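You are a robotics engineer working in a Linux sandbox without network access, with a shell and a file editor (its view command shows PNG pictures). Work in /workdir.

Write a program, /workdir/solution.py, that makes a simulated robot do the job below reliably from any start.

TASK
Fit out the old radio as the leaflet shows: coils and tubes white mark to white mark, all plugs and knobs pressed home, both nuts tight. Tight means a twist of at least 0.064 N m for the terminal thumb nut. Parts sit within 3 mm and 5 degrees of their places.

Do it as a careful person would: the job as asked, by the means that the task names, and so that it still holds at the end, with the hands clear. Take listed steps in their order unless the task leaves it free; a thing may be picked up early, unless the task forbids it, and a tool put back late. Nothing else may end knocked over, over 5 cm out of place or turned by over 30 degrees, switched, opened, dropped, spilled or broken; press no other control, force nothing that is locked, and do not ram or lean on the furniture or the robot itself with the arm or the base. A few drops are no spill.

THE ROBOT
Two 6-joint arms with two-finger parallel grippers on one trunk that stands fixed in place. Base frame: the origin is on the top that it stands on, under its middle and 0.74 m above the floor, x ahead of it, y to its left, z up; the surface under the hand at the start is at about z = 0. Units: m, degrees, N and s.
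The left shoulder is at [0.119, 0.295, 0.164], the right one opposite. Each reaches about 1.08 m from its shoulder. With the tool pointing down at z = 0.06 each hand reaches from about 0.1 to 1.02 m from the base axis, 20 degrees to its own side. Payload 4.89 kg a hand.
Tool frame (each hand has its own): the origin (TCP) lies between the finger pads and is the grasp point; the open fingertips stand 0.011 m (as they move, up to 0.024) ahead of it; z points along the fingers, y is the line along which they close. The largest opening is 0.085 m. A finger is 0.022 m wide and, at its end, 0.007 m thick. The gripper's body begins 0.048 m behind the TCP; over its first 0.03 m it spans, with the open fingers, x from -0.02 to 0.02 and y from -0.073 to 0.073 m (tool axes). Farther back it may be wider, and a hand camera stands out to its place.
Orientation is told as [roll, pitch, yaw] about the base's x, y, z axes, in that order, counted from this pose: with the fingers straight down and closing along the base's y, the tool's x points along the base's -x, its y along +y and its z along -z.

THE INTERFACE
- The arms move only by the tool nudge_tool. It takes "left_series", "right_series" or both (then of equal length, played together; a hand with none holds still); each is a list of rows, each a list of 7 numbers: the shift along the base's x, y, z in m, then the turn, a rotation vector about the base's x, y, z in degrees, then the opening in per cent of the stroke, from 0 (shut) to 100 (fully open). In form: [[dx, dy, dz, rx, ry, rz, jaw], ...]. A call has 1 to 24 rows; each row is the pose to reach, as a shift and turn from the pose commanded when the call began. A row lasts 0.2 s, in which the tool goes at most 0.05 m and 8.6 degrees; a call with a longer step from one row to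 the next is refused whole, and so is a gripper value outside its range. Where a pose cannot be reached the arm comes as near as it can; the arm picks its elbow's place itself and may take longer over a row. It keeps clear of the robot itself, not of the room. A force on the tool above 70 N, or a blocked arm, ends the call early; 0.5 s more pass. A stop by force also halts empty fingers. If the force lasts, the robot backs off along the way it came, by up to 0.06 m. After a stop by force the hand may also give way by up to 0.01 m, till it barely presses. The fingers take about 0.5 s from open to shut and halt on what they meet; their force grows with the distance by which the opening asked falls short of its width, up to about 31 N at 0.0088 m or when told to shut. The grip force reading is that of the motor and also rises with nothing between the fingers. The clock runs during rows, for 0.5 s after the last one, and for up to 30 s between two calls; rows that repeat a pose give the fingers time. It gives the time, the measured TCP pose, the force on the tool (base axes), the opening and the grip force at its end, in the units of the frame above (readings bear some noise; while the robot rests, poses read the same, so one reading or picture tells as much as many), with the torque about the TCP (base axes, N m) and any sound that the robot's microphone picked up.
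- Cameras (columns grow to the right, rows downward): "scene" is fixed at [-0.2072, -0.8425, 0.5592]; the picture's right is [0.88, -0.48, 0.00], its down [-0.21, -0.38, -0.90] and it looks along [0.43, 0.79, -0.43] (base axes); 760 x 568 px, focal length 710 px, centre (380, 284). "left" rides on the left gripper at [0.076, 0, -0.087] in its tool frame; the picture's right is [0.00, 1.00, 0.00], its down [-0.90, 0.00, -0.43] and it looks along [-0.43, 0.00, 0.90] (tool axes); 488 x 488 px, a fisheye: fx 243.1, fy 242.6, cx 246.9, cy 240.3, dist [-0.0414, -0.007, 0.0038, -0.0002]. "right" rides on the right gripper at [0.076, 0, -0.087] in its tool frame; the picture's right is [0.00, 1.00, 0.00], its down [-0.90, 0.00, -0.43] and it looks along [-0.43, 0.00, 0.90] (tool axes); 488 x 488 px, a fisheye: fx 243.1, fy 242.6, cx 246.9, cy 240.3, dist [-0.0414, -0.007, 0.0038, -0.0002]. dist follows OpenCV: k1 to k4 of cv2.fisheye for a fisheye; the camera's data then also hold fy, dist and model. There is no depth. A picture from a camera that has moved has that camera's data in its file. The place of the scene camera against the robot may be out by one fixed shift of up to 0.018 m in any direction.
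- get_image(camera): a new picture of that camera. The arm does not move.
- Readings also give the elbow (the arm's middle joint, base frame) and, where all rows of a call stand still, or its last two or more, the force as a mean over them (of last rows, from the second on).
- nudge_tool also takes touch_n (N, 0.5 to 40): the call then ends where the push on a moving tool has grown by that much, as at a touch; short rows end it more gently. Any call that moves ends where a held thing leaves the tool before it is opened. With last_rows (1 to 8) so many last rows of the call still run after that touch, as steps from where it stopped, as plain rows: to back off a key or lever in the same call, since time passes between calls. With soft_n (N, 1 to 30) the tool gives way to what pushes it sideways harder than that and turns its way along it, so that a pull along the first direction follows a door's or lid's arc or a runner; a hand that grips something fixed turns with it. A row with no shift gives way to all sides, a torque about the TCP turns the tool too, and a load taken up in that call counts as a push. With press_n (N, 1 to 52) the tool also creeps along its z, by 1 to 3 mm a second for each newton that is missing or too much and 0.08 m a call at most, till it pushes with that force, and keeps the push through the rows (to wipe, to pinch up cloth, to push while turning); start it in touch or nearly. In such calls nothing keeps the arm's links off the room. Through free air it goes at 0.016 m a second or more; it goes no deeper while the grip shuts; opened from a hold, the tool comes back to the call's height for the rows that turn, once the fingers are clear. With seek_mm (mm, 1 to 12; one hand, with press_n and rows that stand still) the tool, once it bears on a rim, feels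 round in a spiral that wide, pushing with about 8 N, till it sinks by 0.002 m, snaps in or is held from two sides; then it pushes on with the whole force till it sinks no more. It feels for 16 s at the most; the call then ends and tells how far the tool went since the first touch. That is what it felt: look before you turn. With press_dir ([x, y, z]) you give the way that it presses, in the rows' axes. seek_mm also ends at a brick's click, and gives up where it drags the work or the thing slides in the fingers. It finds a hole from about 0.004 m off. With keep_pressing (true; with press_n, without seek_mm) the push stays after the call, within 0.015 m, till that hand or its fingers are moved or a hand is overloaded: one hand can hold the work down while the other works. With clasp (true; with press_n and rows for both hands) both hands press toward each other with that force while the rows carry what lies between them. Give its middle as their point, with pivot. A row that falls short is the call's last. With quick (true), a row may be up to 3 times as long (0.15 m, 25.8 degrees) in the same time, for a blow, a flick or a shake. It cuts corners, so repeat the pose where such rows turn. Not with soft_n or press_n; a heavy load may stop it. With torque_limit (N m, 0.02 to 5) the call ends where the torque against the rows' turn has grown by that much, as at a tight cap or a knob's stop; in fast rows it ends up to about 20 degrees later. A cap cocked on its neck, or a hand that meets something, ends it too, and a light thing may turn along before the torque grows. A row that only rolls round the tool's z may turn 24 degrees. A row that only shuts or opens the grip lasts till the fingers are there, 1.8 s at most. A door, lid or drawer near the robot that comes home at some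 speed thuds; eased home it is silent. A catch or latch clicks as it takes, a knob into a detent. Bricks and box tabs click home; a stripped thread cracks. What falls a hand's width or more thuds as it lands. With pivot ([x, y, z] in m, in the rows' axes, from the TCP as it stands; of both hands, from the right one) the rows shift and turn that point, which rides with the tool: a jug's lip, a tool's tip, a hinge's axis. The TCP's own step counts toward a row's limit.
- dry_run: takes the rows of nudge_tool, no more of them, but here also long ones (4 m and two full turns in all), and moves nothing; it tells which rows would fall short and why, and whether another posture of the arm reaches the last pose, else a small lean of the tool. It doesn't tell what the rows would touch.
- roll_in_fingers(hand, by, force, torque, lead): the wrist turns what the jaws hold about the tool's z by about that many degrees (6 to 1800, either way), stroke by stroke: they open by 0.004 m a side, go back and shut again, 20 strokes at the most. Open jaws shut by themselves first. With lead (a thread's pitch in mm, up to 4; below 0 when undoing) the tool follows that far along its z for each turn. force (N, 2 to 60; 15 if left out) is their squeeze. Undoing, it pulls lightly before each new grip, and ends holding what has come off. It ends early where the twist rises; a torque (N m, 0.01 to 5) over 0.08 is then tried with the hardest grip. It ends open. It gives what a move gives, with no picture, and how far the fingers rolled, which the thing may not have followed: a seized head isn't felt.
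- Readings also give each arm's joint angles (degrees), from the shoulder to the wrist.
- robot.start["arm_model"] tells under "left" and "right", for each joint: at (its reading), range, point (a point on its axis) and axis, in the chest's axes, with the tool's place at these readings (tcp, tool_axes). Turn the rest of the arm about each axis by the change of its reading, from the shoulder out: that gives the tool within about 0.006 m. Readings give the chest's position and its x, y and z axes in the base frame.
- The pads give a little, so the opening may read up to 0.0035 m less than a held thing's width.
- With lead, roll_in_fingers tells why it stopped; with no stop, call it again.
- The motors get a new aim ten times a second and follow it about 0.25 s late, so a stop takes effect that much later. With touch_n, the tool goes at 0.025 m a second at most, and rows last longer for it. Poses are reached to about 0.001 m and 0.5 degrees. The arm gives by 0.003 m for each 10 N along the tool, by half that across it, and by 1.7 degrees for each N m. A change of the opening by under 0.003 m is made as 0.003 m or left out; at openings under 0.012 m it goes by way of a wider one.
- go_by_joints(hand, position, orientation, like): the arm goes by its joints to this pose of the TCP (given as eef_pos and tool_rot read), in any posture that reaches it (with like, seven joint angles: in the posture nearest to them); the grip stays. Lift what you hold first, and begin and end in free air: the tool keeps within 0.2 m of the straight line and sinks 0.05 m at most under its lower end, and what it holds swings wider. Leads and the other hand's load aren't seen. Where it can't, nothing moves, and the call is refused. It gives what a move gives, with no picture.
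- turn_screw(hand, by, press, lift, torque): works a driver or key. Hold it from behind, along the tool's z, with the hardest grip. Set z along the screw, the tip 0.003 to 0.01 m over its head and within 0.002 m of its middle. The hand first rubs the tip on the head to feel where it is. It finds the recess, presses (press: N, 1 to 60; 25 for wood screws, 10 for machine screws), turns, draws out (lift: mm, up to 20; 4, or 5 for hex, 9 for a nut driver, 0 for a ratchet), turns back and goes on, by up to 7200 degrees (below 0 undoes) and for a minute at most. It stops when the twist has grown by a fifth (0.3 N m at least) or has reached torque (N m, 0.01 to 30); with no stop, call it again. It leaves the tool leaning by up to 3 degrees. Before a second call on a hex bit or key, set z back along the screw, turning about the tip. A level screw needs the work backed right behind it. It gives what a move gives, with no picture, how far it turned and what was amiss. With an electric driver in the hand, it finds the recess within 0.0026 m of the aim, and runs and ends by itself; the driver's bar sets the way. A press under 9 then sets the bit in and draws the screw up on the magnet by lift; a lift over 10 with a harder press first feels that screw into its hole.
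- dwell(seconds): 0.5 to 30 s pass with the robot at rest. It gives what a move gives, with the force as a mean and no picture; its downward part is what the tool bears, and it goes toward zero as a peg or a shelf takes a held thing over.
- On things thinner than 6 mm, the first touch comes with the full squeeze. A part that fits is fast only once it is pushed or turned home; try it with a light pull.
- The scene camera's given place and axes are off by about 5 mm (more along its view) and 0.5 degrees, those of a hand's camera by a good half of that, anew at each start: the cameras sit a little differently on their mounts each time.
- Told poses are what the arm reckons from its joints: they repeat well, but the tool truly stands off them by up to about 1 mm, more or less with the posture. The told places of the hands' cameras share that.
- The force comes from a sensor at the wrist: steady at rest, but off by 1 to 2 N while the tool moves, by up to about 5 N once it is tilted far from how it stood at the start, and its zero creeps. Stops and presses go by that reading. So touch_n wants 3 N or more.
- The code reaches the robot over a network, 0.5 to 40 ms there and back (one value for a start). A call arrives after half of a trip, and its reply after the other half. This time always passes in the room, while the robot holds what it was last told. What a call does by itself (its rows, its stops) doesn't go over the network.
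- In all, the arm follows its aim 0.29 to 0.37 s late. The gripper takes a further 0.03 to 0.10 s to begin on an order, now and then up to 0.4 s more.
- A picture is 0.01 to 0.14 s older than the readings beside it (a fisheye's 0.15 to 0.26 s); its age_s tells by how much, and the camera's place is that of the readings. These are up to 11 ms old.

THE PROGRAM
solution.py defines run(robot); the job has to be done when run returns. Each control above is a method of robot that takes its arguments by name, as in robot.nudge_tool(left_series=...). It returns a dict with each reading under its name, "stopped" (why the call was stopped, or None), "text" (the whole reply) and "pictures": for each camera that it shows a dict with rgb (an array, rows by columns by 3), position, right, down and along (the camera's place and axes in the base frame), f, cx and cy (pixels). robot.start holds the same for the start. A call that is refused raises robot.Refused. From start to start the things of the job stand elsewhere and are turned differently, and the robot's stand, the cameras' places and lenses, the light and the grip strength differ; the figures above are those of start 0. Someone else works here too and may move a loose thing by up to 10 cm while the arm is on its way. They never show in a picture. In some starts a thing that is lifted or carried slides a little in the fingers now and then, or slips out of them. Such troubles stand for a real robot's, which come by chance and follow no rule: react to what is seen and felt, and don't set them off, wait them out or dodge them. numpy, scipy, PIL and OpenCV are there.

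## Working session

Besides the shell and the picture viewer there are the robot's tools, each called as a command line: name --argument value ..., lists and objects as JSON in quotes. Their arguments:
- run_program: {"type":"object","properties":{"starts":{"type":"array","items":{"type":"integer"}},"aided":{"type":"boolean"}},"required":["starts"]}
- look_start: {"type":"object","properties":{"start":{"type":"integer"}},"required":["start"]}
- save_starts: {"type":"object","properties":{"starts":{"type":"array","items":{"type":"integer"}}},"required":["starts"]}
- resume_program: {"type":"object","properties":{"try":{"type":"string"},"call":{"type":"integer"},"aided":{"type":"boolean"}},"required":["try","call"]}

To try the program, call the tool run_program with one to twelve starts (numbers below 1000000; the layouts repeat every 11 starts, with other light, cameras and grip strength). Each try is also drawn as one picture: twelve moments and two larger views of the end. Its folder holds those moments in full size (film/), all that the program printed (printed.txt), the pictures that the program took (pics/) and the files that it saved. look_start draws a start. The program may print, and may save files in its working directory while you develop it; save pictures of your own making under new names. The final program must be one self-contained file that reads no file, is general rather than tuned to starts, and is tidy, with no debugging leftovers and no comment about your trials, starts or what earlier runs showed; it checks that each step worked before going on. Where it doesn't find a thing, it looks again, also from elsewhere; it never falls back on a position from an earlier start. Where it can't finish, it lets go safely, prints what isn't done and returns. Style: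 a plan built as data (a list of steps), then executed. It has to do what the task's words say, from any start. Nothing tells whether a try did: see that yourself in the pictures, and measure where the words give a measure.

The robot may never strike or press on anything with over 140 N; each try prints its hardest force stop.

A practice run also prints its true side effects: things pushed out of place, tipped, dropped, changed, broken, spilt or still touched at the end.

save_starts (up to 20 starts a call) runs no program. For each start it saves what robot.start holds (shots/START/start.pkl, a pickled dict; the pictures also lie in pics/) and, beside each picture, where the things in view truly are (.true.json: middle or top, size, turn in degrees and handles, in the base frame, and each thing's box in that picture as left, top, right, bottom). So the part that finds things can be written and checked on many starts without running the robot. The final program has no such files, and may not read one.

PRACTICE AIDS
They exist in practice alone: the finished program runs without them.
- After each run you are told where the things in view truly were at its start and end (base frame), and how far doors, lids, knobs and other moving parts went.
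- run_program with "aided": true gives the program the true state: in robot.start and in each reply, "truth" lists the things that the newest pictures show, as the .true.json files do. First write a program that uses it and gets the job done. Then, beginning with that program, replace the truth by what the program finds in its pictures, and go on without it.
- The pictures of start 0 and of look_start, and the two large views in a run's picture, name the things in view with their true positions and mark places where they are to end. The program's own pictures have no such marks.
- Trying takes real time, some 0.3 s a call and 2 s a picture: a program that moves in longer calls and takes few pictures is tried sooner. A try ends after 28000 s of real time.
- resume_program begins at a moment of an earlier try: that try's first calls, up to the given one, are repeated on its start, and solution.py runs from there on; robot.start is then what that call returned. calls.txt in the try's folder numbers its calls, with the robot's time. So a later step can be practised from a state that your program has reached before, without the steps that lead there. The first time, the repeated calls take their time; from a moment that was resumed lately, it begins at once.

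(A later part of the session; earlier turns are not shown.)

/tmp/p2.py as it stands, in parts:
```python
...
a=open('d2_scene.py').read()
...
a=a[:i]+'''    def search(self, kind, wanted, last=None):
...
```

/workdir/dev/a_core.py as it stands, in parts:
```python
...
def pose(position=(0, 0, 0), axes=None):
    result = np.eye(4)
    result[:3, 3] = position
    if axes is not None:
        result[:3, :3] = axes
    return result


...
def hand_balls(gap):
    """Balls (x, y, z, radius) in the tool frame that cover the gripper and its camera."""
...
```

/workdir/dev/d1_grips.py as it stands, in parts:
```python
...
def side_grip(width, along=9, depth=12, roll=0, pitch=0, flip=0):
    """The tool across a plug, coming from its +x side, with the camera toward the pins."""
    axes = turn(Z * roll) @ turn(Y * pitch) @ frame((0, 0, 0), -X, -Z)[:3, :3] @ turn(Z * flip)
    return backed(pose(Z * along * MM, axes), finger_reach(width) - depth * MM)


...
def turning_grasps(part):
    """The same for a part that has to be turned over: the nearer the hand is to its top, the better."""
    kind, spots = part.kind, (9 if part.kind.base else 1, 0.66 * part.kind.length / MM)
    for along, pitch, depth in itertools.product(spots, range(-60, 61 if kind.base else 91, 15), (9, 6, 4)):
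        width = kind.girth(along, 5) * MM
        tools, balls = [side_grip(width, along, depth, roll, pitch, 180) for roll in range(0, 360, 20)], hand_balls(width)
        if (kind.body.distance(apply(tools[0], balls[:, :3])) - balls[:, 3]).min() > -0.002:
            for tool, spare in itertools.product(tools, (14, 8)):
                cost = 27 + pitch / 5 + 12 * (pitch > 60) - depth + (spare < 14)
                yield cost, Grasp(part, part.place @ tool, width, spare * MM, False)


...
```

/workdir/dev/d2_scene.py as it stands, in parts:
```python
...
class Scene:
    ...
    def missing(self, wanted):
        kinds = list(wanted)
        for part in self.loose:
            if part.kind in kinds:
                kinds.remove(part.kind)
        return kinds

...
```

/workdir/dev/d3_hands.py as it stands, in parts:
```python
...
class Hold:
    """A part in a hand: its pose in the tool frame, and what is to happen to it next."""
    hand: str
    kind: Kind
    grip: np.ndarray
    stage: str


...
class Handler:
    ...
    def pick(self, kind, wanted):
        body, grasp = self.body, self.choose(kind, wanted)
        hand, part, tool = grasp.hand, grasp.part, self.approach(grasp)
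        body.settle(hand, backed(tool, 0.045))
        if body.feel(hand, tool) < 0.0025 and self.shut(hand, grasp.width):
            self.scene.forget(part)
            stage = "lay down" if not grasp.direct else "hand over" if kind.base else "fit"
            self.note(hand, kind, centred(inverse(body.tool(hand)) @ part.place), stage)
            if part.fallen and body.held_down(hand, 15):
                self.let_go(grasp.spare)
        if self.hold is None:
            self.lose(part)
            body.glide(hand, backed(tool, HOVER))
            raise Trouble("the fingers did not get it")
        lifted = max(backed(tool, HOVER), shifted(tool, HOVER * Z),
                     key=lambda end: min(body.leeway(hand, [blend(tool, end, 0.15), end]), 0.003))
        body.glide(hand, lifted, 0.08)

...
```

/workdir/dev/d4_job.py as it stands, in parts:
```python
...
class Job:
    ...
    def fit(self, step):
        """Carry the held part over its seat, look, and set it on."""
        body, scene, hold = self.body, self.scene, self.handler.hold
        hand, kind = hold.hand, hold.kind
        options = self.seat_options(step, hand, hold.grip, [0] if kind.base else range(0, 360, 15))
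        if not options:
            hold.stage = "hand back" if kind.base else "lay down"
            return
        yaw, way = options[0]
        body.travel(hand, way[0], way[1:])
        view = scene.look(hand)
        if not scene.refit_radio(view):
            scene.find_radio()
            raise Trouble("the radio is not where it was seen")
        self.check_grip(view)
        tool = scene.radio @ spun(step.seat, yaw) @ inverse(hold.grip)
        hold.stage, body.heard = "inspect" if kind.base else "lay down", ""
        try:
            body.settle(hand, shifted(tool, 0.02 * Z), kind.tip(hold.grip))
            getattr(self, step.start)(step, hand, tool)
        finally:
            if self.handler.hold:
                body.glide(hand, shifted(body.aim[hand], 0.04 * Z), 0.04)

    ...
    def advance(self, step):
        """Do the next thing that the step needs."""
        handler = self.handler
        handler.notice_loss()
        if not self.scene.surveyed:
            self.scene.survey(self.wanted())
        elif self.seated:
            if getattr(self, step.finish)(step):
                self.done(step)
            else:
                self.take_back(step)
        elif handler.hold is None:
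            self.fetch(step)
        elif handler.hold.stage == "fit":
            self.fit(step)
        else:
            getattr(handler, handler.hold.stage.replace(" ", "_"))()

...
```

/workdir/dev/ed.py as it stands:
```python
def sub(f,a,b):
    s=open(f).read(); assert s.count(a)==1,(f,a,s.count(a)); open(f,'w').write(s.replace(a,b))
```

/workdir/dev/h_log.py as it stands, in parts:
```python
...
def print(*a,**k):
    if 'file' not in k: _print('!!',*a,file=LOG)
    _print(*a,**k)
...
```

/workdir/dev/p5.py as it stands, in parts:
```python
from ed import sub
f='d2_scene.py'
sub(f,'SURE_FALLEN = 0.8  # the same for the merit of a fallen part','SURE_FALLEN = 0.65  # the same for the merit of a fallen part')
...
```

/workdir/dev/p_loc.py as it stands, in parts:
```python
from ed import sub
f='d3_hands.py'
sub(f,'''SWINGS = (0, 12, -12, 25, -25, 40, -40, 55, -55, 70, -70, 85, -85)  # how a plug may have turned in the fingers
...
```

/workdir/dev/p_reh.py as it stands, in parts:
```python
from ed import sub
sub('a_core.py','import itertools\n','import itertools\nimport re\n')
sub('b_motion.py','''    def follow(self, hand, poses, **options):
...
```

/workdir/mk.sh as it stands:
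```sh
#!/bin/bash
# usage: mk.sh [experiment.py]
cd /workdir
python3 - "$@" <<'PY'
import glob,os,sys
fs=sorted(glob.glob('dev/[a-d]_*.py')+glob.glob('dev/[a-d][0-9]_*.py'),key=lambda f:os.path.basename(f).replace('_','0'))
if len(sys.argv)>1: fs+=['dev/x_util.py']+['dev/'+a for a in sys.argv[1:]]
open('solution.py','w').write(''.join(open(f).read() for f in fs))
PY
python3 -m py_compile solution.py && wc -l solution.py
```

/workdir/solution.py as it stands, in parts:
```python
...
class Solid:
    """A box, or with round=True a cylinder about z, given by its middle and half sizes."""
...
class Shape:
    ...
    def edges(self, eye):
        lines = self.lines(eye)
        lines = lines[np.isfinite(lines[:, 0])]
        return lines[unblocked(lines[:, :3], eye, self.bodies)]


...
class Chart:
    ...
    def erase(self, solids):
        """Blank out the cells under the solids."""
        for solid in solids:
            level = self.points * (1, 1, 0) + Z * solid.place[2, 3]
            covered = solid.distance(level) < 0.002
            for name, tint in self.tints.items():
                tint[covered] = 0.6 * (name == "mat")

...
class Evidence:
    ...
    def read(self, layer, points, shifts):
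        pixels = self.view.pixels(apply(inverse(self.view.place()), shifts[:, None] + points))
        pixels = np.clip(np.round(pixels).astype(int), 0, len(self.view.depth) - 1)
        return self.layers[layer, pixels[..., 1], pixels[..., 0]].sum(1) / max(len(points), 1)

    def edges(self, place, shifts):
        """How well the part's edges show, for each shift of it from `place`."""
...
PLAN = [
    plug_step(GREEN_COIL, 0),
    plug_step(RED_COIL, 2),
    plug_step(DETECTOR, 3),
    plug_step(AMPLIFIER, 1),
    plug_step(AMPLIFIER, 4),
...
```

```bash
cd /workdir/dev; python3 - <<'EOF'
from ed import sub
s=open('a_core.py').read()
doc='''"""Fit out the old radio: plug in its coils and tubes, press on its dials and knob, tighten its nuts.

The job is the list PLAN near the end of this file. The hand cameras find everything by its colours and
edges. One hand picks a plug up and passes it to the other, then looks at it for its white mark. Each
part is checked for being home before the next is begun; one that has moved or dropped is searched for.
"""

'''
if not s.startswith('"""'): open('a_core.py','w').write(doc+s)
sub('d1_grips.py','''        tools, balls = [side_grip(width, along, depth, roll, pitch, 180) for roll in range(0, 360, 20)], hand_balls(width)
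''','''        tools = [side_grip(width, along, depth, roll, pitch, 180) for roll in range(0, 360, 20)]
        balls = hand_balls(width)
''')
sub('d2_scene.py','''            for part in self.loose:
                for chart in charts.values() if part not in blanked else ():
                    chart.erase([Solid(pose(b[:3]), np.full(3, b[3] + 0.002), True) for b in part.kind.balls(part.place)])
''','''            balls = [ball for part in self.loose if part not in blanked for ball in part.kind.balls(part.place)]
            for chart in charts.values():
                chart.erase([Solid(pose(ball[:3]), np.full(3, ball[3] + 0.002), True) for ball in balls])
''')
EOF
cd ..; ./mk.sh; awk 'length>120{print FILENAME": "FNR": "length}' solution.py
python3 - <<'EOF'
import ast,re,collections
src=open('/workdir/solution.py').read(); t=ast.parse(src)
names=[]
for n in ast.walk(t):
    if isinstance(n,(ast.FunctionDef,ast.ClassDef)): names.append(n.name)
for n in t.body:
    if isinstance(n,ast.Assign):
        for x in ast.walk(n):
            if isinstance(x,ast.Name) and isinstance(x.ctx,ast.Store): names.append(x.id)
    if isinstance(n,(ast.Import,ast.ImportFrom)): names+=[a.asname or a.name for a in n.names]
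print([n for n in set(names) if len(re.findall(r'\b'+n+r'\b',src))<2])
# unused locals
for f in ast.walk(t):
    if isinstance(f,ast.FunctionDef):
        st={x.id for x in ast.walk(f) if isinstance(x,ast.Name) and isinstance(x.ctx,ast.Store)}|{a.arg for a in f.args.args}
        ld={x.id for x in ast.walk(f) if isinstance(x,ast.Name) and isinstance(x.ctx,ast.Load)}
        u=st-ld-{'_','self'}
        if u: print(f.name,u)
print(re.findall(r'#.*',src))
EOF
grep -n "open(\|truth\|pickle" solution.py
```

```text
2343 solution.py
['hand_over']
__init__ {'tint'}
['# ---------------------------------------------------------------------------------------------', '# Geometry helpers (metres and degrees; a pose is a 4 x 4 matrix)', '# ---------------------------------------------------------------------------------------------', '# ---------------------------------------------------------------------------------------------', '# The arms: kinematics and a hull of balls', '# ---------------------------------------------------------------------------------------------', '# ---------------------------------------------------------------------------------------------', '# The room as obstacles', '# ---------------------------------------------------------------------------------------------', '# ---------------------------------------------------------------------------------------------', '# Moving', '# ---------------------------------------------------------------------------------------------', '# the robot stops by itself when its links come about this near each other', '# how far the arm gives for each newton', '# ---------------------------------------------------------------------------------------------', "# Pictures, and fitting a thing's edges to them", '# ---------------------------------------------------------------------------------------------',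 '# ---------------------------------------------------------------------------------------------', '# The shapes of the radio and its parts (tables in mm)', '# ---------------------------------------------------------------------------------------------', '# where along a plug it is widest', '# ---------------------------------------------------------------------------------------------', '# Colours, and how each thing looks from above', '# ---------------------------------------------------------------------------------------------', "# Middle and spread of log(red / green), log(blue / green) and log(green), each counted from the mat's.", '# it looks the same upside down', '# it does not rest on the mat as it should', '# ---------------------------------------------------------------------------------------------', '# Finding things on the bench', '# ---------------------------------------------------------------------------------------------', '# ---------------------------------------------------------------------------------------------', '# Finding a part that has fallen, however it lies', '# ---------------------------------------------------------------------------------------------', '# ---------------------------------------------------------------------------------------------', '# Choosing how to take hold', '# ---------------------------------------------------------------------------------------------', '# ---------------------------------------------------------------------------------------------', '# What is where', '# ---------------------------------------------------------------------------------------------', '# colour score plus edge support from which a part counts as found', '# the same for the merit of a fallen part', '# ---------------------------------------------------------------------------------------------',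 '# Picking up, handing over and inspecting', '# ---------------------------------------------------------------------------------------------', '# wrist angles at which a plug is shown to the other hand', '# how a plug that is held by its top may have turned in the fingers', '# tilts for laying a part down', '# how far ahead of the TCP the pads bear', '# ---------------------------------------------------------------------------------------------', '# The job', '# ---------------------------------------------------------------------------------------------', '# newtons: feeling for the seat, in the fingers, on the top', '# for the thumb nuts: N m and mm', '# the least and the most degrees by which a nut turns till it is tight', '# a step is given up after so many of one sort, or of all sorts together']
```

```bash
cd /workdir/dev; sed -i 's/"hand over"/"hand_over"/g; s/"lay down"/"lay_down"/g; s/"hand back"/"hand_back"/g; s/handler.hold.stage.replace(" ", "_")/handler.hold.stage/' d3_hands.py d4_job.py; python3 - <<'EOF'
from ed import sub
sub('d3_hands.py','"""A part in a hand: its pose in the tool frame, and what is to happen to it next."""','"""A part in a hand: its pose in the tool frame, and the name of the method that is to deal with it next."""')
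EOF
grep -n "stage" d3_hands.py d4_job.py | cut -c1-150; python3 t_job.py 1 3 8 2>&1 | tail -4; cd ..; ./mk.sh h_log.py
```

```text
d3_hands.py:21:    stage: str
d3_hands.py:69:    def note(self, hand, kind, grip, stage):
d3_hands.py:70:        self.hold = Hold(hand, kind, grip, stage)
d3_hands.py:182:            stage = "lay_down" if not grasp.direct else "hand_over" if kind.base else "fit"
d3_hands.py:183:            self.note(hand, kind, centred(inverse(body.tool(hand)) @ part.place), stage)
d4_job.py:115:            hold.stage = "hand_back" if kind.base else "lay_down"
d4_job.py:125:        hold.stage, body.heard = "inspect" if kind.base else "lay_down", ""
d4_job.py:255:        elif handler.hold.stage == "fit":
d4_job.py:258:            getattr(handler, handler.hold.stage)()
d4_job.py:281:                if handler.hold and handler.hold.kind.base and handler.hold.stage in ("inspect", "fit", "hand_back"):
   survey views 8 17
3 left 0 sim 2130 calls 318 cpu 12 gre:lt2w32 red:lt2w32 det:lt2w30 amp:lt2w30 amp:lt2w30 amp:rt2w30 tun:rt0w34 tun:lt0w34 fil:rt0w24 thu:rt0w18 thu:r*t28w18 thu:lt0w18
   survey views 8 18
8 left 0 sim 2157 calls 342 cpu 9 gre:lt2w32 red:lt18w32 det:lt16w30 amp:lt2w30 amp:lt2w30 amp:lt15w30 tun:rt0w34 tun:lt0w34 fil:r*t15w24 fil:rt0w24 thu:rt0w18 thu:rt0w18
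2463 solution.py
```

run_program --starts '[70,71,72,73,74,75,76,77,78,79,80,84]' --aided false

```text
start 70: the program ran to its end; ended at 1278 s after 804 calls; force stops 0; side effects: none; picture: runs/024_start70/film.png
truly, at the start (base frame, m): breadboard radio middle [0.404, 0.049, 0.033], turned 92.0 degrees; green radio coil middle [0.079, 0.216, 0.017], turned 29.0 degrees; red radio coil middle [0.294, 0.484, 0.017], turned -49.0 degrees; detector tube middle [0.469, 0.476, 0.017], turned 159.0 degrees; amplifier tube middle [0.234, 0.107, 0.017], turned 36.0 degrees; amplifier tube middle [0.332, 0.267, 0.017], turned 62.0 degrees; amplifier tube middle [0.273, 0.185, 0.017], turned -24.0 degrees; tuning dial middle [0.221, -0.108, 0.013], turned 108.0 degrees; tuning dial middle [0.191, -0.317, 0.013], turned -95.0 degrees; filament knob middle [0.255, -0.002, 0.013], turned 5.0 degrees; terminal thumb nut middle [0.442, -0.393, 0.006], turned 132.0 degrees; terminal thumb nut middle [0.465, -0.321, 0.006], turned -17.0 degrees; leaflet middle [0.615, 0.038, 0.133], turned -90.0 degrees; tube holder middle [0.333, 0.355, 0.01], turned -90.0 degrees
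truly, at the end (base frame, m): breadboard radio middle [0.404, 0.049, 0.033], turned 92.0 degrees; green radio coil middle [0.357, -0.093, 0.068], turned 92.0 degrees; red radio coil middle [0.353, 0.019, 0.068], turned 92.0 degrees; detector tube middle [0.351, 0.075, 0.081], turned 92.0 degrees; amplifier tube middle [0.355, -0.037, 0.081], turned 92.0 degrees; amplifier tube middle [0.346, 0.187, 0.081], turned 92.0 degrees; amplifier tube middle [0.348, 0.131, 0.081], turned 92.0 degrees; tuning dial middle [0.451, -0.077, 0.066], turned 111.0 degrees; tuning dial middle [0.447, 0.009, 0.066], turned -93.0 degrees; filament knob middle [0.448, 0.091, 0.054], turned 9.0 degrees; terminal thumb nut middle [0.445, 0.201, 0.043], turned -124.0 degrees; terminal thumb nut middle [0.447, 0.151, 0.043], turned 140.0 degrees; leaflet middle [0.615, 0.038, 0.133], turned -90.0 degrees
amplifier tube in socket 6: the fingers did not get it
amplifier tube in socket 6: the fingers did not get it
amplifier tube in socket 6: the fingers did not get it
amplifier tube in socket 6: the fingers did not get it
amplifier tube in socket 6: the fingers did not get it
amplifier tube in socket 6: it is no longer where it was seen
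The radio is fitted out.
wall 2366 sim 1278.3 calls 804

start 71: the program ran to its end; ended at 1123 s after 655 calls; force stops 0; side effects: none; picture: runs/024_start71/film.png
truly, at the start (base frame, m): breadboard radio middle [0.263, -0.09, 0.033], turned -90.0 degrees; green radio coil middle [0.379, 0.36, 0.017], turned -161.0 degrees; red radio coil middle [0.142, 0.162, 0.017], turned 176.0 degrees; detector tube middle [0.11, -0.011, 0.017], turned 168.0 degrees; amplifier tube middle [0.485, 0.171, 0.017], turned 96.0 degrees; amplifier tube middle [0.313, 0.121, 0.017], turned 107.0 degrees; amplifier tube middle [0.223, 0.378, 0.017], turned 2.0 degrees; tuning dial middle [0.238, -0.529, 0.013], turned 101.0 degrees; tuning dial middle [0.338, -0.341, 0.013], turned 58.0 degrees; filament knob middle [0.396, -0.076, 0.013], turned -166.0 degrees; terminal thumb nut middle [0.36, -0.445, 0.006], turned -81.0 degrees; terminal thumb nut middle [0.124, -0.192, 0.006], turned 20.0 degrees; leaflet middle [0.551, -0.136, 0.133], turned -88.0 degrees; tube holder middle [0.283, 0.205, 0.01], turned -90.0 degrees
truly, at the end (base frame, m): breadboard radio middle [0.263, -0.09, 0.033], turned -90.0 degrees; green radio coil middle [0.315, 0.05, 0.068], turned -90.0 degrees; red radio coil middle [0.315, -0.062, 0.068], turned -90.0 degrees; detector tube middle [0.314, -0.118, 0.081], turned -90.0 degrees; amplifier tube middle [0.315, -0.006, 0.081], turned -90.0 degrees; amplifier tube middle [0.314, -0.23, 0.081], turned -90.0 degrees; amplifier tube middle [0.314, -0.174, 0.081], turned -90.0 degrees; tuning dial middle [0.221, -0.048, 0.066], turned 103.0 degrees; tuning dial middle [0.221, 0.038, 0.066], turned 58.0 degrees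; filament knob middle [0.216, -0.13, 0.054], turned -166.0 degrees; terminal thumb nut middle [0.214, -0.19, 0.043], turned 97.0 degrees; terminal thumb nut middle [0.214, -0.24, 0.043], turned 18.0 degrees; leaflet middle [0.551, -0.136, 0.133], turned -88.0 degrees; tube holder middle [0.283, 0.205, 0.01], turned -90.0 degrees
amplifier tube in socket 6: the fingers did not get it
The radio is fitted out.
wall 2218 sim 1122.8 calls 655

start 72: the program ran to its end; ended at 1189 s after 716 calls; force stops 0; side effects: none; picture: runs/024_start72/film.png
truly, at the start (base frame, m): breadboard radio middle [0.288, 0.026, 0.033], turned -88.0 degrees; green radio coil middle [0.136, 0.286, 0.017], turned 155.0 degrees; red radio coil middle [0.429, 0.171, 0.017], turned 152.0 degrees; detector tube middle [0.428, 0.067, 0.017], turned 169.0 degrees; amplifier tube middle [0.344, 0.476, 0.017], turned 119.0 degrees; amplifier tube middle [0.485, 0.402, 0.017], turned -39.0 degrees; amplifier tube middle [0.444, 0.284, 0.017], turned -41.0 degrees; tuning dial middle [0.234, -0.389, 0.013], turned -70.0 degrees; tuning dial middle [0.407, -0.354, 0.013], turned 8.0 degrees; filament knob middle [0.474, -0.23, 0.013], turned 29.0 degrees; terminal thumb nut middle [0.486, -0.06, 0.006], turned 106.0 degrees; terminal thumb nut middle [0.395, -0.201, 0.006], turned 85.0 degrees; leaflet middle [0.62, 0.066, 0.133], turned -89.0 degrees; tube holder middle [0.333, 0.355, 0.01], turned -90.0 degrees
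truly, at the end (base frame, m): breadboard radio middle [0.288, 0.026, 0.033], turned -88.0 degrees; green radio coil middle [0.335, 0.168, 0.068], turned -88.0 degrees; red radio coil middle [0.339, 0.057, 0.068], turned -88.0 degrees; detector tube middle [0.341, 0.0, 0.081], turned -88.0 degrees; amplifier tube middle [0.345, -0.112, 0.081], turned -88.0 degrees; amplifier tube middle [0.342, -0.056, 0.081], turned -88.0 degrees; amplifier tube middle [0.337, 0.112, 0.081], turned -88.0 degrees; tuning dial middle [0.244, 0.067, 0.066], turned -67.0 degrees; tuning dial middle [0.241, 0.153, 0.066], turned 8.0 degrees; filament knob middle [0.243, -0.015, 0.054], turned 31.0 degrees; terminal thumb nut middle [0.245, -0.125, 0.043], turned 92.0 degrees; terminal thumb nut middle [0.243, -0.075, 0.043], turned 101.0 degrees; leaflet middle [0.62, 0.066, 0.133], turned -89.0 degrees; tube holder middle [0.333, 0.355, 0.01], turned -90.0 degrees
amplifier tube in socket 5: it does not go on its seat
tuning dial on shaft 2: the left hand has lost its hold
The tuning dial has slipped out of the left hand.
tuning dial on shaft 2: the fingers did not get it
The radio is fitted out.
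wall 2390 sim 1189.1 calls 716

start 73: the program ran to its end; ended at 1153 s after 622 calls; force stops 0; side effects: none; picture: runs/024_start73/film.png
truly, at the start (base frame, m): breadboard radio middle [0.215, -0.075, 0.033], turned -100.0 degrees; green radio coil middle [0.536, 0.332, 0.017], turned 79.0 degrees; red radio coil middle [0.114, 0.19, 0.017], turned 55.0 degrees; detector tube middle [0.431, -0.005, 0.017], turned 154.0 degrees; amplifier tube middle [0.178, 0.35, 0.017], turned -37.0 degrees; amplifier tube middle [0.406, 0.11, 0.017], turned -123.0 degrees; amplifier tube middle [0.294, 0.366, 0.02], turned 37.0 degrees; tuning dial middle [0.197, -0.325, 0.013], turned 179.0 degrees; tuning dial middle [0.441, -0.242, 0.013], turned -48.0 degrees; filament knob middle [0.436, -0.116, 0.013], turned -96.0 degrees; terminal thumb nut middle [0.363, -0.338, 0.006], turned 149.0 degrees; terminal thumb nut middle [0.356, -0.463, 0.006], turned 60.0 degrees; leaflet middle [0.622, -0.04, 0.133], turned -90.0 degrees; tube holder middle [0.333, 0.255, 0.01], turned -90.0 degrees
truly, at the end (base frame, m): breadboard radio middle [0.215, -0.075, 0.033], turned -100.0 degrees; green radio coil middle [0.29, 0.054, 0.068], turned -100.0 degrees; red radio coil middle [0.271, -0.056, 0.068], turned -100.0 degrees; detector tube middle [0.261, -0.111, 0.081], turned -100.0 degrees; amplifier tube middle [0.242, -0.222, 0.081], turned -100.0 degrees; amplifier tube middle [0.28, -0.001, 0.081], turned -100.0 degrees; amplifier tube middle [0.251, -0.167, 0.081], turned -100.0 degrees; tuning dial middle [0.18, -0.026, 0.066], turned -176.0 degrees; tuning dial middle [0.195, 0.058, 0.066], turned -43.0 degrees; filament knob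 middle [0.162, -0.106, 0.054], turned -97.0 degrees; terminal thumb nut middle [0.15, -0.165, 0.043], turned 19.0 degrees; terminal thumb nut middle [0.142, -0.214, 0.043], turned 32.0 degrees; leaflet middle [0.622, -0.04, 0.133], turned -90.0 degrees; tube holder middle [0.333, 0.255, 0.01], turned -90.0 degrees
The radio is fitted out.
wall 2286 sim 1153.4 calls 622

start 74: the program ran to its end; ended at 1123 s after 656 calls; force stops 0; side effects: none; picture: runs/024_start74/film.png
truly, at the start (base frame, m): breadboard radio middle [0.278, -0.077, 0.033], turned -29.0 degrees; green radio coil middle [0.451, 0.187, 0.017], turned -23.0 degrees; red radio coil middle [0.179, 0.271, 0.017], turned 29.0 degrees; detector tube middle [0.318, 0.153, 0.021], turned -131.0 degrees; amplifier tube middle [0.243, 0.361, 0.017], turned -66.0 degrees; amplifier tube middle [0.462, 0.403, 0.017], turned 45.0 degrees; amplifier tube middle [0.194, 0.14, 0.017], turned 141.0 degrees; tuning dial middle [0.359, -0.348, 0.013], turned -90.0 degrees; tuning dial middle [0.172, -0.344, 0.013], turned -126.0 degrees; filament knob middle [0.265, -0.523, 0.013], turned 130.0 degrees; terminal thumb nut middle [0.562, -0.356, 0.006], turned -19.0 degrees; terminal thumb nut middle [0.449, -0.377, 0.006], turned -174.0 degrees; leaflet middle [0.626, 0.067, 0.133], turned -91.0 degrees; tube holder middle [0.333, 0.255, 0.01], turned -90.0 degrees
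truly, at the end (base frame, m): breadboard radio middle [0.277, -0.078, 0.033], turned -30.0 degrees; green radio coil middle [0.181, 0.036, 0.068], turned -30.0 degrees; red radio coil middle [0.278, -0.019, 0.068], turned -30.0 degrees; detector tube middle [0.327, -0.047, 0.081], turned -30.0 degrees; amplifier tube middle [0.424, -0.102, 0.081], turned -30.0 degrees; amplifier tube middle [0.229, 0.009, 0.081], turned -30.0 degrees; amplifier tube middle [0.375, -0.074, 0.081], turned -30.0 degrees; tuning dial middle [0.145, -0.051, 0.066], turned -89.0 degrees; tuning dial middle [0.219, -0.094, 0.066], turned -134.0 degrees; filament knob middle [0.289, -0.138, 0.054], turned 119.0 degrees; terminal thumb nut middle [0.384, -0.194, 0.043], turned -20.0 degrees; terminal thumb nut middle [0.34, -0.169, 0.043], turned -158.0 degrees; leaflet middle [0.626, 0.067, 0.133], turned -91.0 degrees; tube holder middle [0.333, 0.255, 0.01], turned -90.0 degrees
red coil in socket 3: it does not go on its seat
The radio is fitted out.
wall 2178 sim 1123.4 calls 656

start 75: the program ran to its end; ended at 1115 s after 597 calls; force stops 0; side effects: none; picture: runs/024_start75/film.png
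truly, at the start (base frame, m): breadboard radio middle [0.311, -0.05, 0.033], turned -92.0 degrees; green radio coil middle [0.482, 0.14, 0.017], turned 98.0 degrees; red radio coil middle [0.546, 0.331, 0.017], turned -100.0 degrees; detector tube middle [0.299, 0.407, 0.017], turned -58.0 degrees; amplifier tube middle [0.175, 0.361, 0.017], turned -67.0 degrees; amplifier tube middle [0.083, 0.168, 0.017], turned 95.0 degrees; amplifier tube middle [0.497, 0.243, 0.017], turned 124.0 degrees; tuning dial middle [0.559, -0.321, 0.013], turned -177.0 degrees; tuning dial middle [0.468, -0.162, 0.013], turned -176.0 degrees; filament knob middle [0.099, -0.259, 0.013], turned -124.0 degrees; terminal thumb nut middle [0.445, -0.047, 0.006], turned 10.0 degrees; terminal thumb nut middle [0.326, -0.326, 0.006], turned -23.0 degrees; leaflet middle [0.632, -0.03, 0.133], turned -90.0 degrees; tube holder middle [0.333, 0.255, 0.01], turned -90.0 degrees
truly, at the end (base frame, m): breadboard radio middle [0.311, -0.05, 0.033], turned -92.0 degrees; green radio coil middle [0.368, 0.088, 0.068], turned -92.0 degrees; red radio coil middle [0.364, -0.024, 0.068], turned -92.0 degrees; detector tube middle [0.361, -0.08, 0.081], turned -92.0 degrees; amplifier tube middle [0.357, -0.192, 0.081], turned -92.0 degrees; amplifier tube middle [0.359, -0.136, 0.081], turned -92.0 degrees; amplifier tube middle [0.366, 0.032, 0.081], turned -92.0 degrees; tuning dial middle [0.27, -0.006, 0.066], turned 180.0 degrees; tuning dial middle [0.274, 0.08, 0.066], turned 179.0 degrees; filament knob middle [0.263, -0.088, 0.054], turned -125.0 degrees; terminal thumb nut middle [0.258, -0.148, 0.043], turned -23.0 degrees; terminal thumb nut middle [0.256, -0.198, 0.043], turned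 -12.0 degrees; leaflet middle [0.632, -0.03, 0.133], turned -90.0 degrees; tube holder middle [0.333, 0.255, 0.01], turned -90.0 degrees
The radio is fitted out.
wall 2083 sim 1114.9 calls 597

start 76: the program ran to its end; ended at 1074 s after 623 calls; force stops 0; side effects: none; picture: runs/024_start76/film.png
truly, at the start (base frame, m): breadboard radio middle [0.311, -0.028, 0.033], turned -91.0 degrees; green radio coil middle [0.127, 0.127, 0.017], turned 122.0 degrees; red radio coil middle [0.518, 0.189, 0.017], turned -22.0 degrees; detector tube middle [0.457, 0.107, 0.017], turned 85.0 degrees; amplifier tube middle [0.433, 0.417, 0.017], turned 124.0 degrees; amplifier tube middle [0.386, 0.426, 0.017], turned -46.0 degrees; amplifier tube middle [0.086, 0.265, 0.017], turned -54.0 degrees; tuning dial middle [0.4, -0.438, 0.013], turned 61.0 degrees; tuning dial middle [0.21, -0.407, 0.013], turned -129.0 degrees; filament knob middle [0.461, -0.197, 0.013], turned -63.0 degrees; terminal thumb nut middle [0.347, -0.352, 0.006], turned -173.0 degrees; terminal thumb nut middle [0.323, -0.284, 0.006], turned 19.0 degrees; leaflet middle [0.622, -0.04, 0.133], turned -90.0 degrees; tube holder middle [0.333, 0.255, 0.01], turned -90.0 degrees
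truly, at the end (base frame, m): breadboard radio middle [0.31, -0.028, 0.033], turned -91.0 degrees; green radio coil middle [0.364, 0.112, 0.068], turned -91.0 degrees; red radio coil middle [0.363, 0.0, 0.068], turned -91.0 degrees; detector tube middle [0.362, -0.056, 0.081], turned -91.0 degrees; amplifier tube middle [0.361, -0.113, 0.081], turned -91.0 degrees; amplifier tube middle [0.364, 0.056, 0.081], turned -91.0 degrees; amplifier tube middle [0.36, -0.168, 0.081], turned -91.0 degrees; tuning dial middle [0.27, 0.101, 0.066], turned 60.0 degrees; tuning dial middle [0.269, 0.015, 0.066], turned -175.0 degrees; filament knob middle [0.264, -0.067, 0.054], turned -64.0 degrees; terminal thumb nut middle [0.26, -0.177, 0.043], turned 158.0 degrees; terminal thumb nut middle [0.261, -0.127, 0.043], turned 17.0 degrees; leaflet middle [0.622, -0.04, 0.133], turned -90.0 degrees; tube holder middle [0.333, 0.255, 0.01], turned -90.0 degrees
The radio is fitted out.
wall 1973 sim 1074.5 calls 623

start 77: the program ran to its end; ended at 996 s after 573 calls; force stops 0; side effects: none; picture: runs/024_start77/film.png
truly, at the start (base frame, m): breadboard radio middle [0.221, -0.039, 0.033], turned 79.0 degrees; green radio coil middle [0.504, 0.275, 0.017], turned 39.0 degrees; red radio coil middle [0.44, -0.008, 0.017], turned -123.0 degrees; detector tube middle [0.116, 0.274, 0.017], turned 111.0 degrees; amplifier tube middle [0.468, 0.184, 0.017], turned -69.0 degrees; amplifier tube middle [0.433, 0.099, 0.017], turned 117.0 degrees; amplifier tube middle [0.241, 0.393, 0.017], turned 129.0 degrees; tuning dial middle [0.306, -0.38, 0.013], turned 61.0 degrees; tuning dial middle [0.424, -0.431, 0.013], turned -55.0 degrees; filament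 knob middle [0.437, -0.177, 0.013], turned 166.0 degrees; terminal thumb nut middle [0.375, -0.221, 0.006], turned 6.0 degrees; terminal thumb nut middle [0.407, -0.282, 0.006], turned 79.0 degrees; leaflet middle [0.622, -0.04, 0.133], turned -90.0 degrees; tube holder middle [0.333, 0.255, 0.01], turned -90.0 degrees
truly, at the end (base frame, m): breadboard radio middle [0.221, -0.039, 0.033], turned 79.0 degrees; green radio coil middle [0.143, -0.166, 0.068], turned 79.0 degrees; red radio coil middle [0.164, -0.056, 0.068], turned 79.0 degrees; detector tube middle [0.175, -0.001, 0.081], turned 79.0 degrees; amplifier tube middle [0.185, 0.054, 0.081], turned 79.0 degrees; amplifier tube middle [0.154, -0.111, 0.081], turned 79.0 degrees; amplifier tube middle [0.196, 0.109, 0.081], turned 79.0 degrees; tuning dial middle [0.238, -0.172, 0.066], turned 65.0 degrees; tuning dial middle [0.254, -0.088, 0.066], turned -53.0 degrees; filament knob middle [0.273, -0.008, 0.054], turned 170.0 degrees; terminal thumb nut middle [0.287, 0.05, 0.043], turned -35.0 degrees; terminal thumb nut middle [0.296, 0.1, 0.043], turned 177.0 degrees; leaflet middle [0.622, -0.04, 0.133], turned -90.0 degrees; tube holder middle [0.333, 0.255, 0.01], turned -90.0 degrees
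The radio is fitted out.
wall 1839 sim 995.6 calls 573

start 78: the program ran to its end; ended at 1276 s after 741 calls; force stops 0; side effects: none; picture: runs/024_start78/film.png
truly, at the start (base frame, m): breadboard radio middle [0.312, -0.053, 0.033], turned -12.0 degrees; green radio coil middle [0.48, 0.266, 0.017], turned -160.0 degrees; red radio coil middle [0.206, 0.153, 0.017], turned 2.0 degrees; detector tube middle [0.271, 0.119, 0.017], turned -141.0 degrees; amplifier tube middle [0.234, 0.38, 0.017], turned -99.0 degrees; amplifier tube middle [0.463, 0.158, 0.017], turned 16.0 degrees; tuning dial middle [0.363, -0.371, 0.013], turned 99.0 degrees; tuning dial middle [0.219, -0.39, 0.013], turned -104.0 degrees; filament knob middle [0.314, -0.238, 0.013], turned 50.0 degrees; terminal thumb nut middle [0.164, -0.263, 0.006], turned 89.0 degrees; terminal thumb nut middle [0.2, -0.204, 0.006], turned -170.0 degrees; tube holder middle [0.333, 0.255, 0.01], turned -90.0 degrees; leaflet middle [0.628, -0.081, 0.133], turned -91.0 degrees
truly, at the end (base frame, m): breadboard radio middle [0.312, -0.053, 0.033], turned -12.0 degrees; green radio coil middle [0.187, 0.028, 0.068], turned -12.0 degrees; red radio coil middle [0.296, 0.004, 0.068], turned -12.0 degrees; detector tube middle [0.351, -0.008, 0.081], turned -12.0 degrees; amplifier tube middle [0.405, -0.02, 0.081], turned -12.0 degrees; amplifier tube middle [0.46, -0.032, 0.081], turned -12.0 degrees; amplifier tube middle [0.241, 0.015, 0.081], turned -12.0 degrees; tuning dial middle [0.178, -0.067, 0.066], turned 102.0 degrees; tuning dial middle [0.262, -0.085, 0.066], turned -131.0 degrees; filament knob middle [0.342, -0.107, 0.054], turned 37.0 degrees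; terminal thumb nut middle [0.449, -0.132, 0.043], turned 98.0 degrees; terminal thumb nut middle [0.4, -0.122, 0.043], turned 27.0 degrees; leaflet middle [0.628, -0.081, 0.133], turned -91.0 degrees; tube holder middle [0.333, 0.255, 0.01], turned -90.0 degrees
detector tube in socket 4: it does not go on its seat
amplifier tube in socket 6: it does not go on its seat
amplifier tube in socket 6: it does not go on its seat
tuning dial on shaft 2: the right hand fell short of its aim
The radio is fitted out.
wall 2464 sim 1275.8 calls 741

start 79: the program ran to its end; ended at 1163 s after 652 calls; force stops 0; side effects: none; picture: runs/024_start79/film.png
truly, at the start (base frame, m): breadboard radio middle [0.216, -0.018, 0.033], turned 89.0 degrees; green radio coil middle [0.43, 0.388, 0.017], turned -41.0 degrees; red radio coil middle [0.409, 0.235, 0.017], turned 58.0 degrees; detector tube middle [0.208, 0.453, 0.017], turned 176.0 degrees; amplifier tube middle [0.079, 0.272, 0.017], turned 101.0 degrees; amplifier tube middle [0.382, 0.115, 0.017], turned -17.0 degrees; amplifier tube middle [0.312, 0.42, 0.017], turned -57.0 degrees; tuning dial middle [0.052, -0.223, 0.013], turned 142.0 degrees; tuning dial middle [0.482, -0.28, 0.013], turned 139.0 degrees; filament knob middle [0.362, -0.079, 0.013], turned -78.0 degrees; terminal thumb nut middle [0.426, -0.122, 0.006], turned 148.0 degrees; terminal thumb nut middle [0.14, -0.275, 0.006], turned 175.0 degrees; leaflet middle [0.583, 0.009, 0.133], turned -89.0 degrees; tube holder middle [0.283, 0.305, 0.01], turned -90.0 degrees
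truly, at the end (base frame, m): breadboard radio middle [0.216, -0.017, 0.033], turned 89.0 degrees; green radio coil middle [0.162, -0.157, 0.068], turned 89.0 degrees; red radio coil middle [0.164, -0.044, 0.068], turned 89.0 degrees; detector tube middle [0.164, 0.011, 0.081], turned 89.0 degrees; amplifier tube middle [0.166, 0.124, 0.081], turned 89.0 degrees; amplifier tube middle [0.163, -0.1, 0.081], turned 89.0 degrees; amplifier tube middle [0.165, 0.067, 0.081], turned 89.0 degrees; tuning dial middle [0.257, -0.06, 0.066], turned 137.0 degrees; tuning dial middle [0.256, -0.146, 0.066], turned 141.0 degrees; filament knob middle [0.262, 0.022, 0.054], turned -79.0 degrees; terminal thumb nut middle [0.265, 0.082, 0.043], turned 100.0 degrees; terminal thumb nut middle [0.266, 0.132, 0.043], turned 51.0 degrees; leaflet middle [0.583, 0.009, 0.133], turned -89.0 degrees; tube holder middle [0.283, 0.305, 0.01], turned -90.0 degrees
tuning dial on shaft 1: it is no longer where it was seen
The radio is fitted out.
wall 2191 sim 1163.2 calls 652

start 80: the program ran to its end; ended at 1099 s after 635 calls; force stops 0; side effects: none; picture: runs/024_start80/film.png
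truly, at the start (base frame, m): breadboard radio middle [0.4, -0.011, 0.033], turned 84.0 degrees; green radio coil middle [0.243, 0.133, 0.017], turned -141.0 degrees; red radio coil middle [0.166, 0.138, 0.017], turned 85.0 degrees; detector tube middle [0.492, 0.244, 0.017], turned 149.0 degrees; amplifier tube middle [0.303, 0.38, 0.017], turned -102.0 degrees; amplifier tube middle [0.473, 0.382, 0.017], turned 94.0 degrees; amplifier tube middle [0.172, 0.273, 0.017], turned 20.0 degrees; tuning dial middle [0.184, -0.025, 0.013], turned -80.0 degrees; tuning dial middle [0.232, -0.352, 0.013], turned 158.0 degrees; filament knob middle [0.505, -0.375, 0.013], turned 30.0 degrees; terminal thumb nut middle [0.36, -0.298, 0.006], turned -128.0 degrees; leaflet middle [0.631, -0.053, 0.133], turned -90.0 degrees; tube holder middle [0.333, 0.255, 0.01], turned -90.0 degrees
truly, at the end (base frame, m): breadboard radio middle [0.399, -0.011, 0.033], turned 85.0 degrees; green radio coil middle [0.334, -0.145, 0.068], turned 85.0 degrees; red radio coil middle [0.345, -0.034, 0.068], turned 85.0 degrees; detector tube middle [0.35, 0.022, 0.081], turned 85.0 degrees; amplifier tube middle [0.356, 0.078, 0.081], turned 85.0 degrees; amplifier tube middle [0.339, -0.09, 0.081], turned 85.0 degrees; amplifier tube middle [0.361, 0.134, 0.081], turned 85.0 degrees; tuning dial middle [0.429, -0.142, 0.066], turned -83.0 degrees; tuning dial middle [0.437, -0.057, 0.066], turned 156.0 degrees; filament knob middle [0.449, 0.025, 0.054], turned 25.0 degrees; terminal thumb nut middle [0.457, 0.084, 0.043], turned 153.0 degrees; terminal thumb nut middle [0.461, 0.134, 0.043], turned -30.0 degrees; leaflet middle [0.631, -0.053, 0.133], turned -90.0 degrees; tube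 holder middle [0.333, 0.255, 0.01], turned -90.0 degrees
tuning dial on shaft 2: the fingers did not get it
The radio is fitted out.
wall 2124 sim 1098.9 calls 635

start 84: the program ran to its end; ended at 1480 s after 890 calls; force stops 0; side effects: none; picture: runs/024_start84/film.png
truly, at the start (base frame, m): breadboard radio middle [0.215, -0.075, 0.033], turned -100.0 degrees; green radio coil middle [0.536, 0.332, 0.017], turned 79.0 degrees; red radio coil middle [0.114, 0.19, 0.017], turned 55.0 degrees; detector tube middle [0.431, -0.005, 0.017], turned 154.0 degrees; amplifier tube middle [0.178, 0.35, 0.017], turned -37.0 degrees; amplifier tube middle [0.406, 0.11, 0.017], turned -123.0 degrees; amplifier tube middle [0.294, 0.366, 0.02], turned 37.0 degrees; tuning dial middle [0.197, -0.325, 0.013], turned 179.0 degrees; tuning dial middle [0.441, -0.242, 0.013], turned -48.0 degrees; filament knob middle [0.436, -0.116, 0.013], turned -96.0 degrees; terminal thumb nut middle [0.363, -0.338, 0.006], turned 149.0 degrees; terminal thumb nut middle [0.356, -0.463, 0.006], turned 60.0 degrees; leaflet middle [0.622, -0.04, 0.133], turned -90.0 degrees; tube holder middle [0.333, 0.255, 0.01], turned -90.0 degrees
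truly, at the end (base frame, m): breadboard radio middle [0.214, -0.075, 0.033], turned -100.0 degrees; green radio coil middle [0.29, 0.054, 0.068], turned -100.0 degrees; red radio coil middle [0.271, -0.056, 0.068], turned -100.0 degrees; detector tube middle [0.261, -0.111, 0.081], turned -100.0 degrees; amplifier tube middle [0.242, -0.222, 0.081], turned -100.0 degrees; amplifier tube middle [0.28, -0.001, 0.081], turned -100.0 degrees; amplifier tube middle [0.251, -0.167, 0.081], turned -100.0 degrees; tuning dial middle [0.18, -0.026, 0.066], turned -175.0 degrees; tuning dial middle [0.195, 0.059, 0.066], turned -41.0 degrees; filament knob middle [0.162, -0.106, 0.054], turned -92.0 degrees; terminal thumb nut middle [0.15, -0.165, 0.043], turned 23.0 degrees; terminal thumb nut middle [0.141, -0.214, 0.043], turned 14.0 degrees; leaflet middle [0.622, -0.04, 0.133], turned -90.0 degrees
thumb nut on terminal 2: the left hand has lost its hold
The thumb nut has slipped out of the left hand.
thumb nut on terminal 2: the left hand has lost its hold
The thumb nut has slipped out of the left hand.
thumb nut on terminal 2: its thread does not catch, so it is turned over
thumb nut on terminal 2: the fingers did not get it
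The radio is fitted out.
wall 2705 sim 1480.2 calls 890
```

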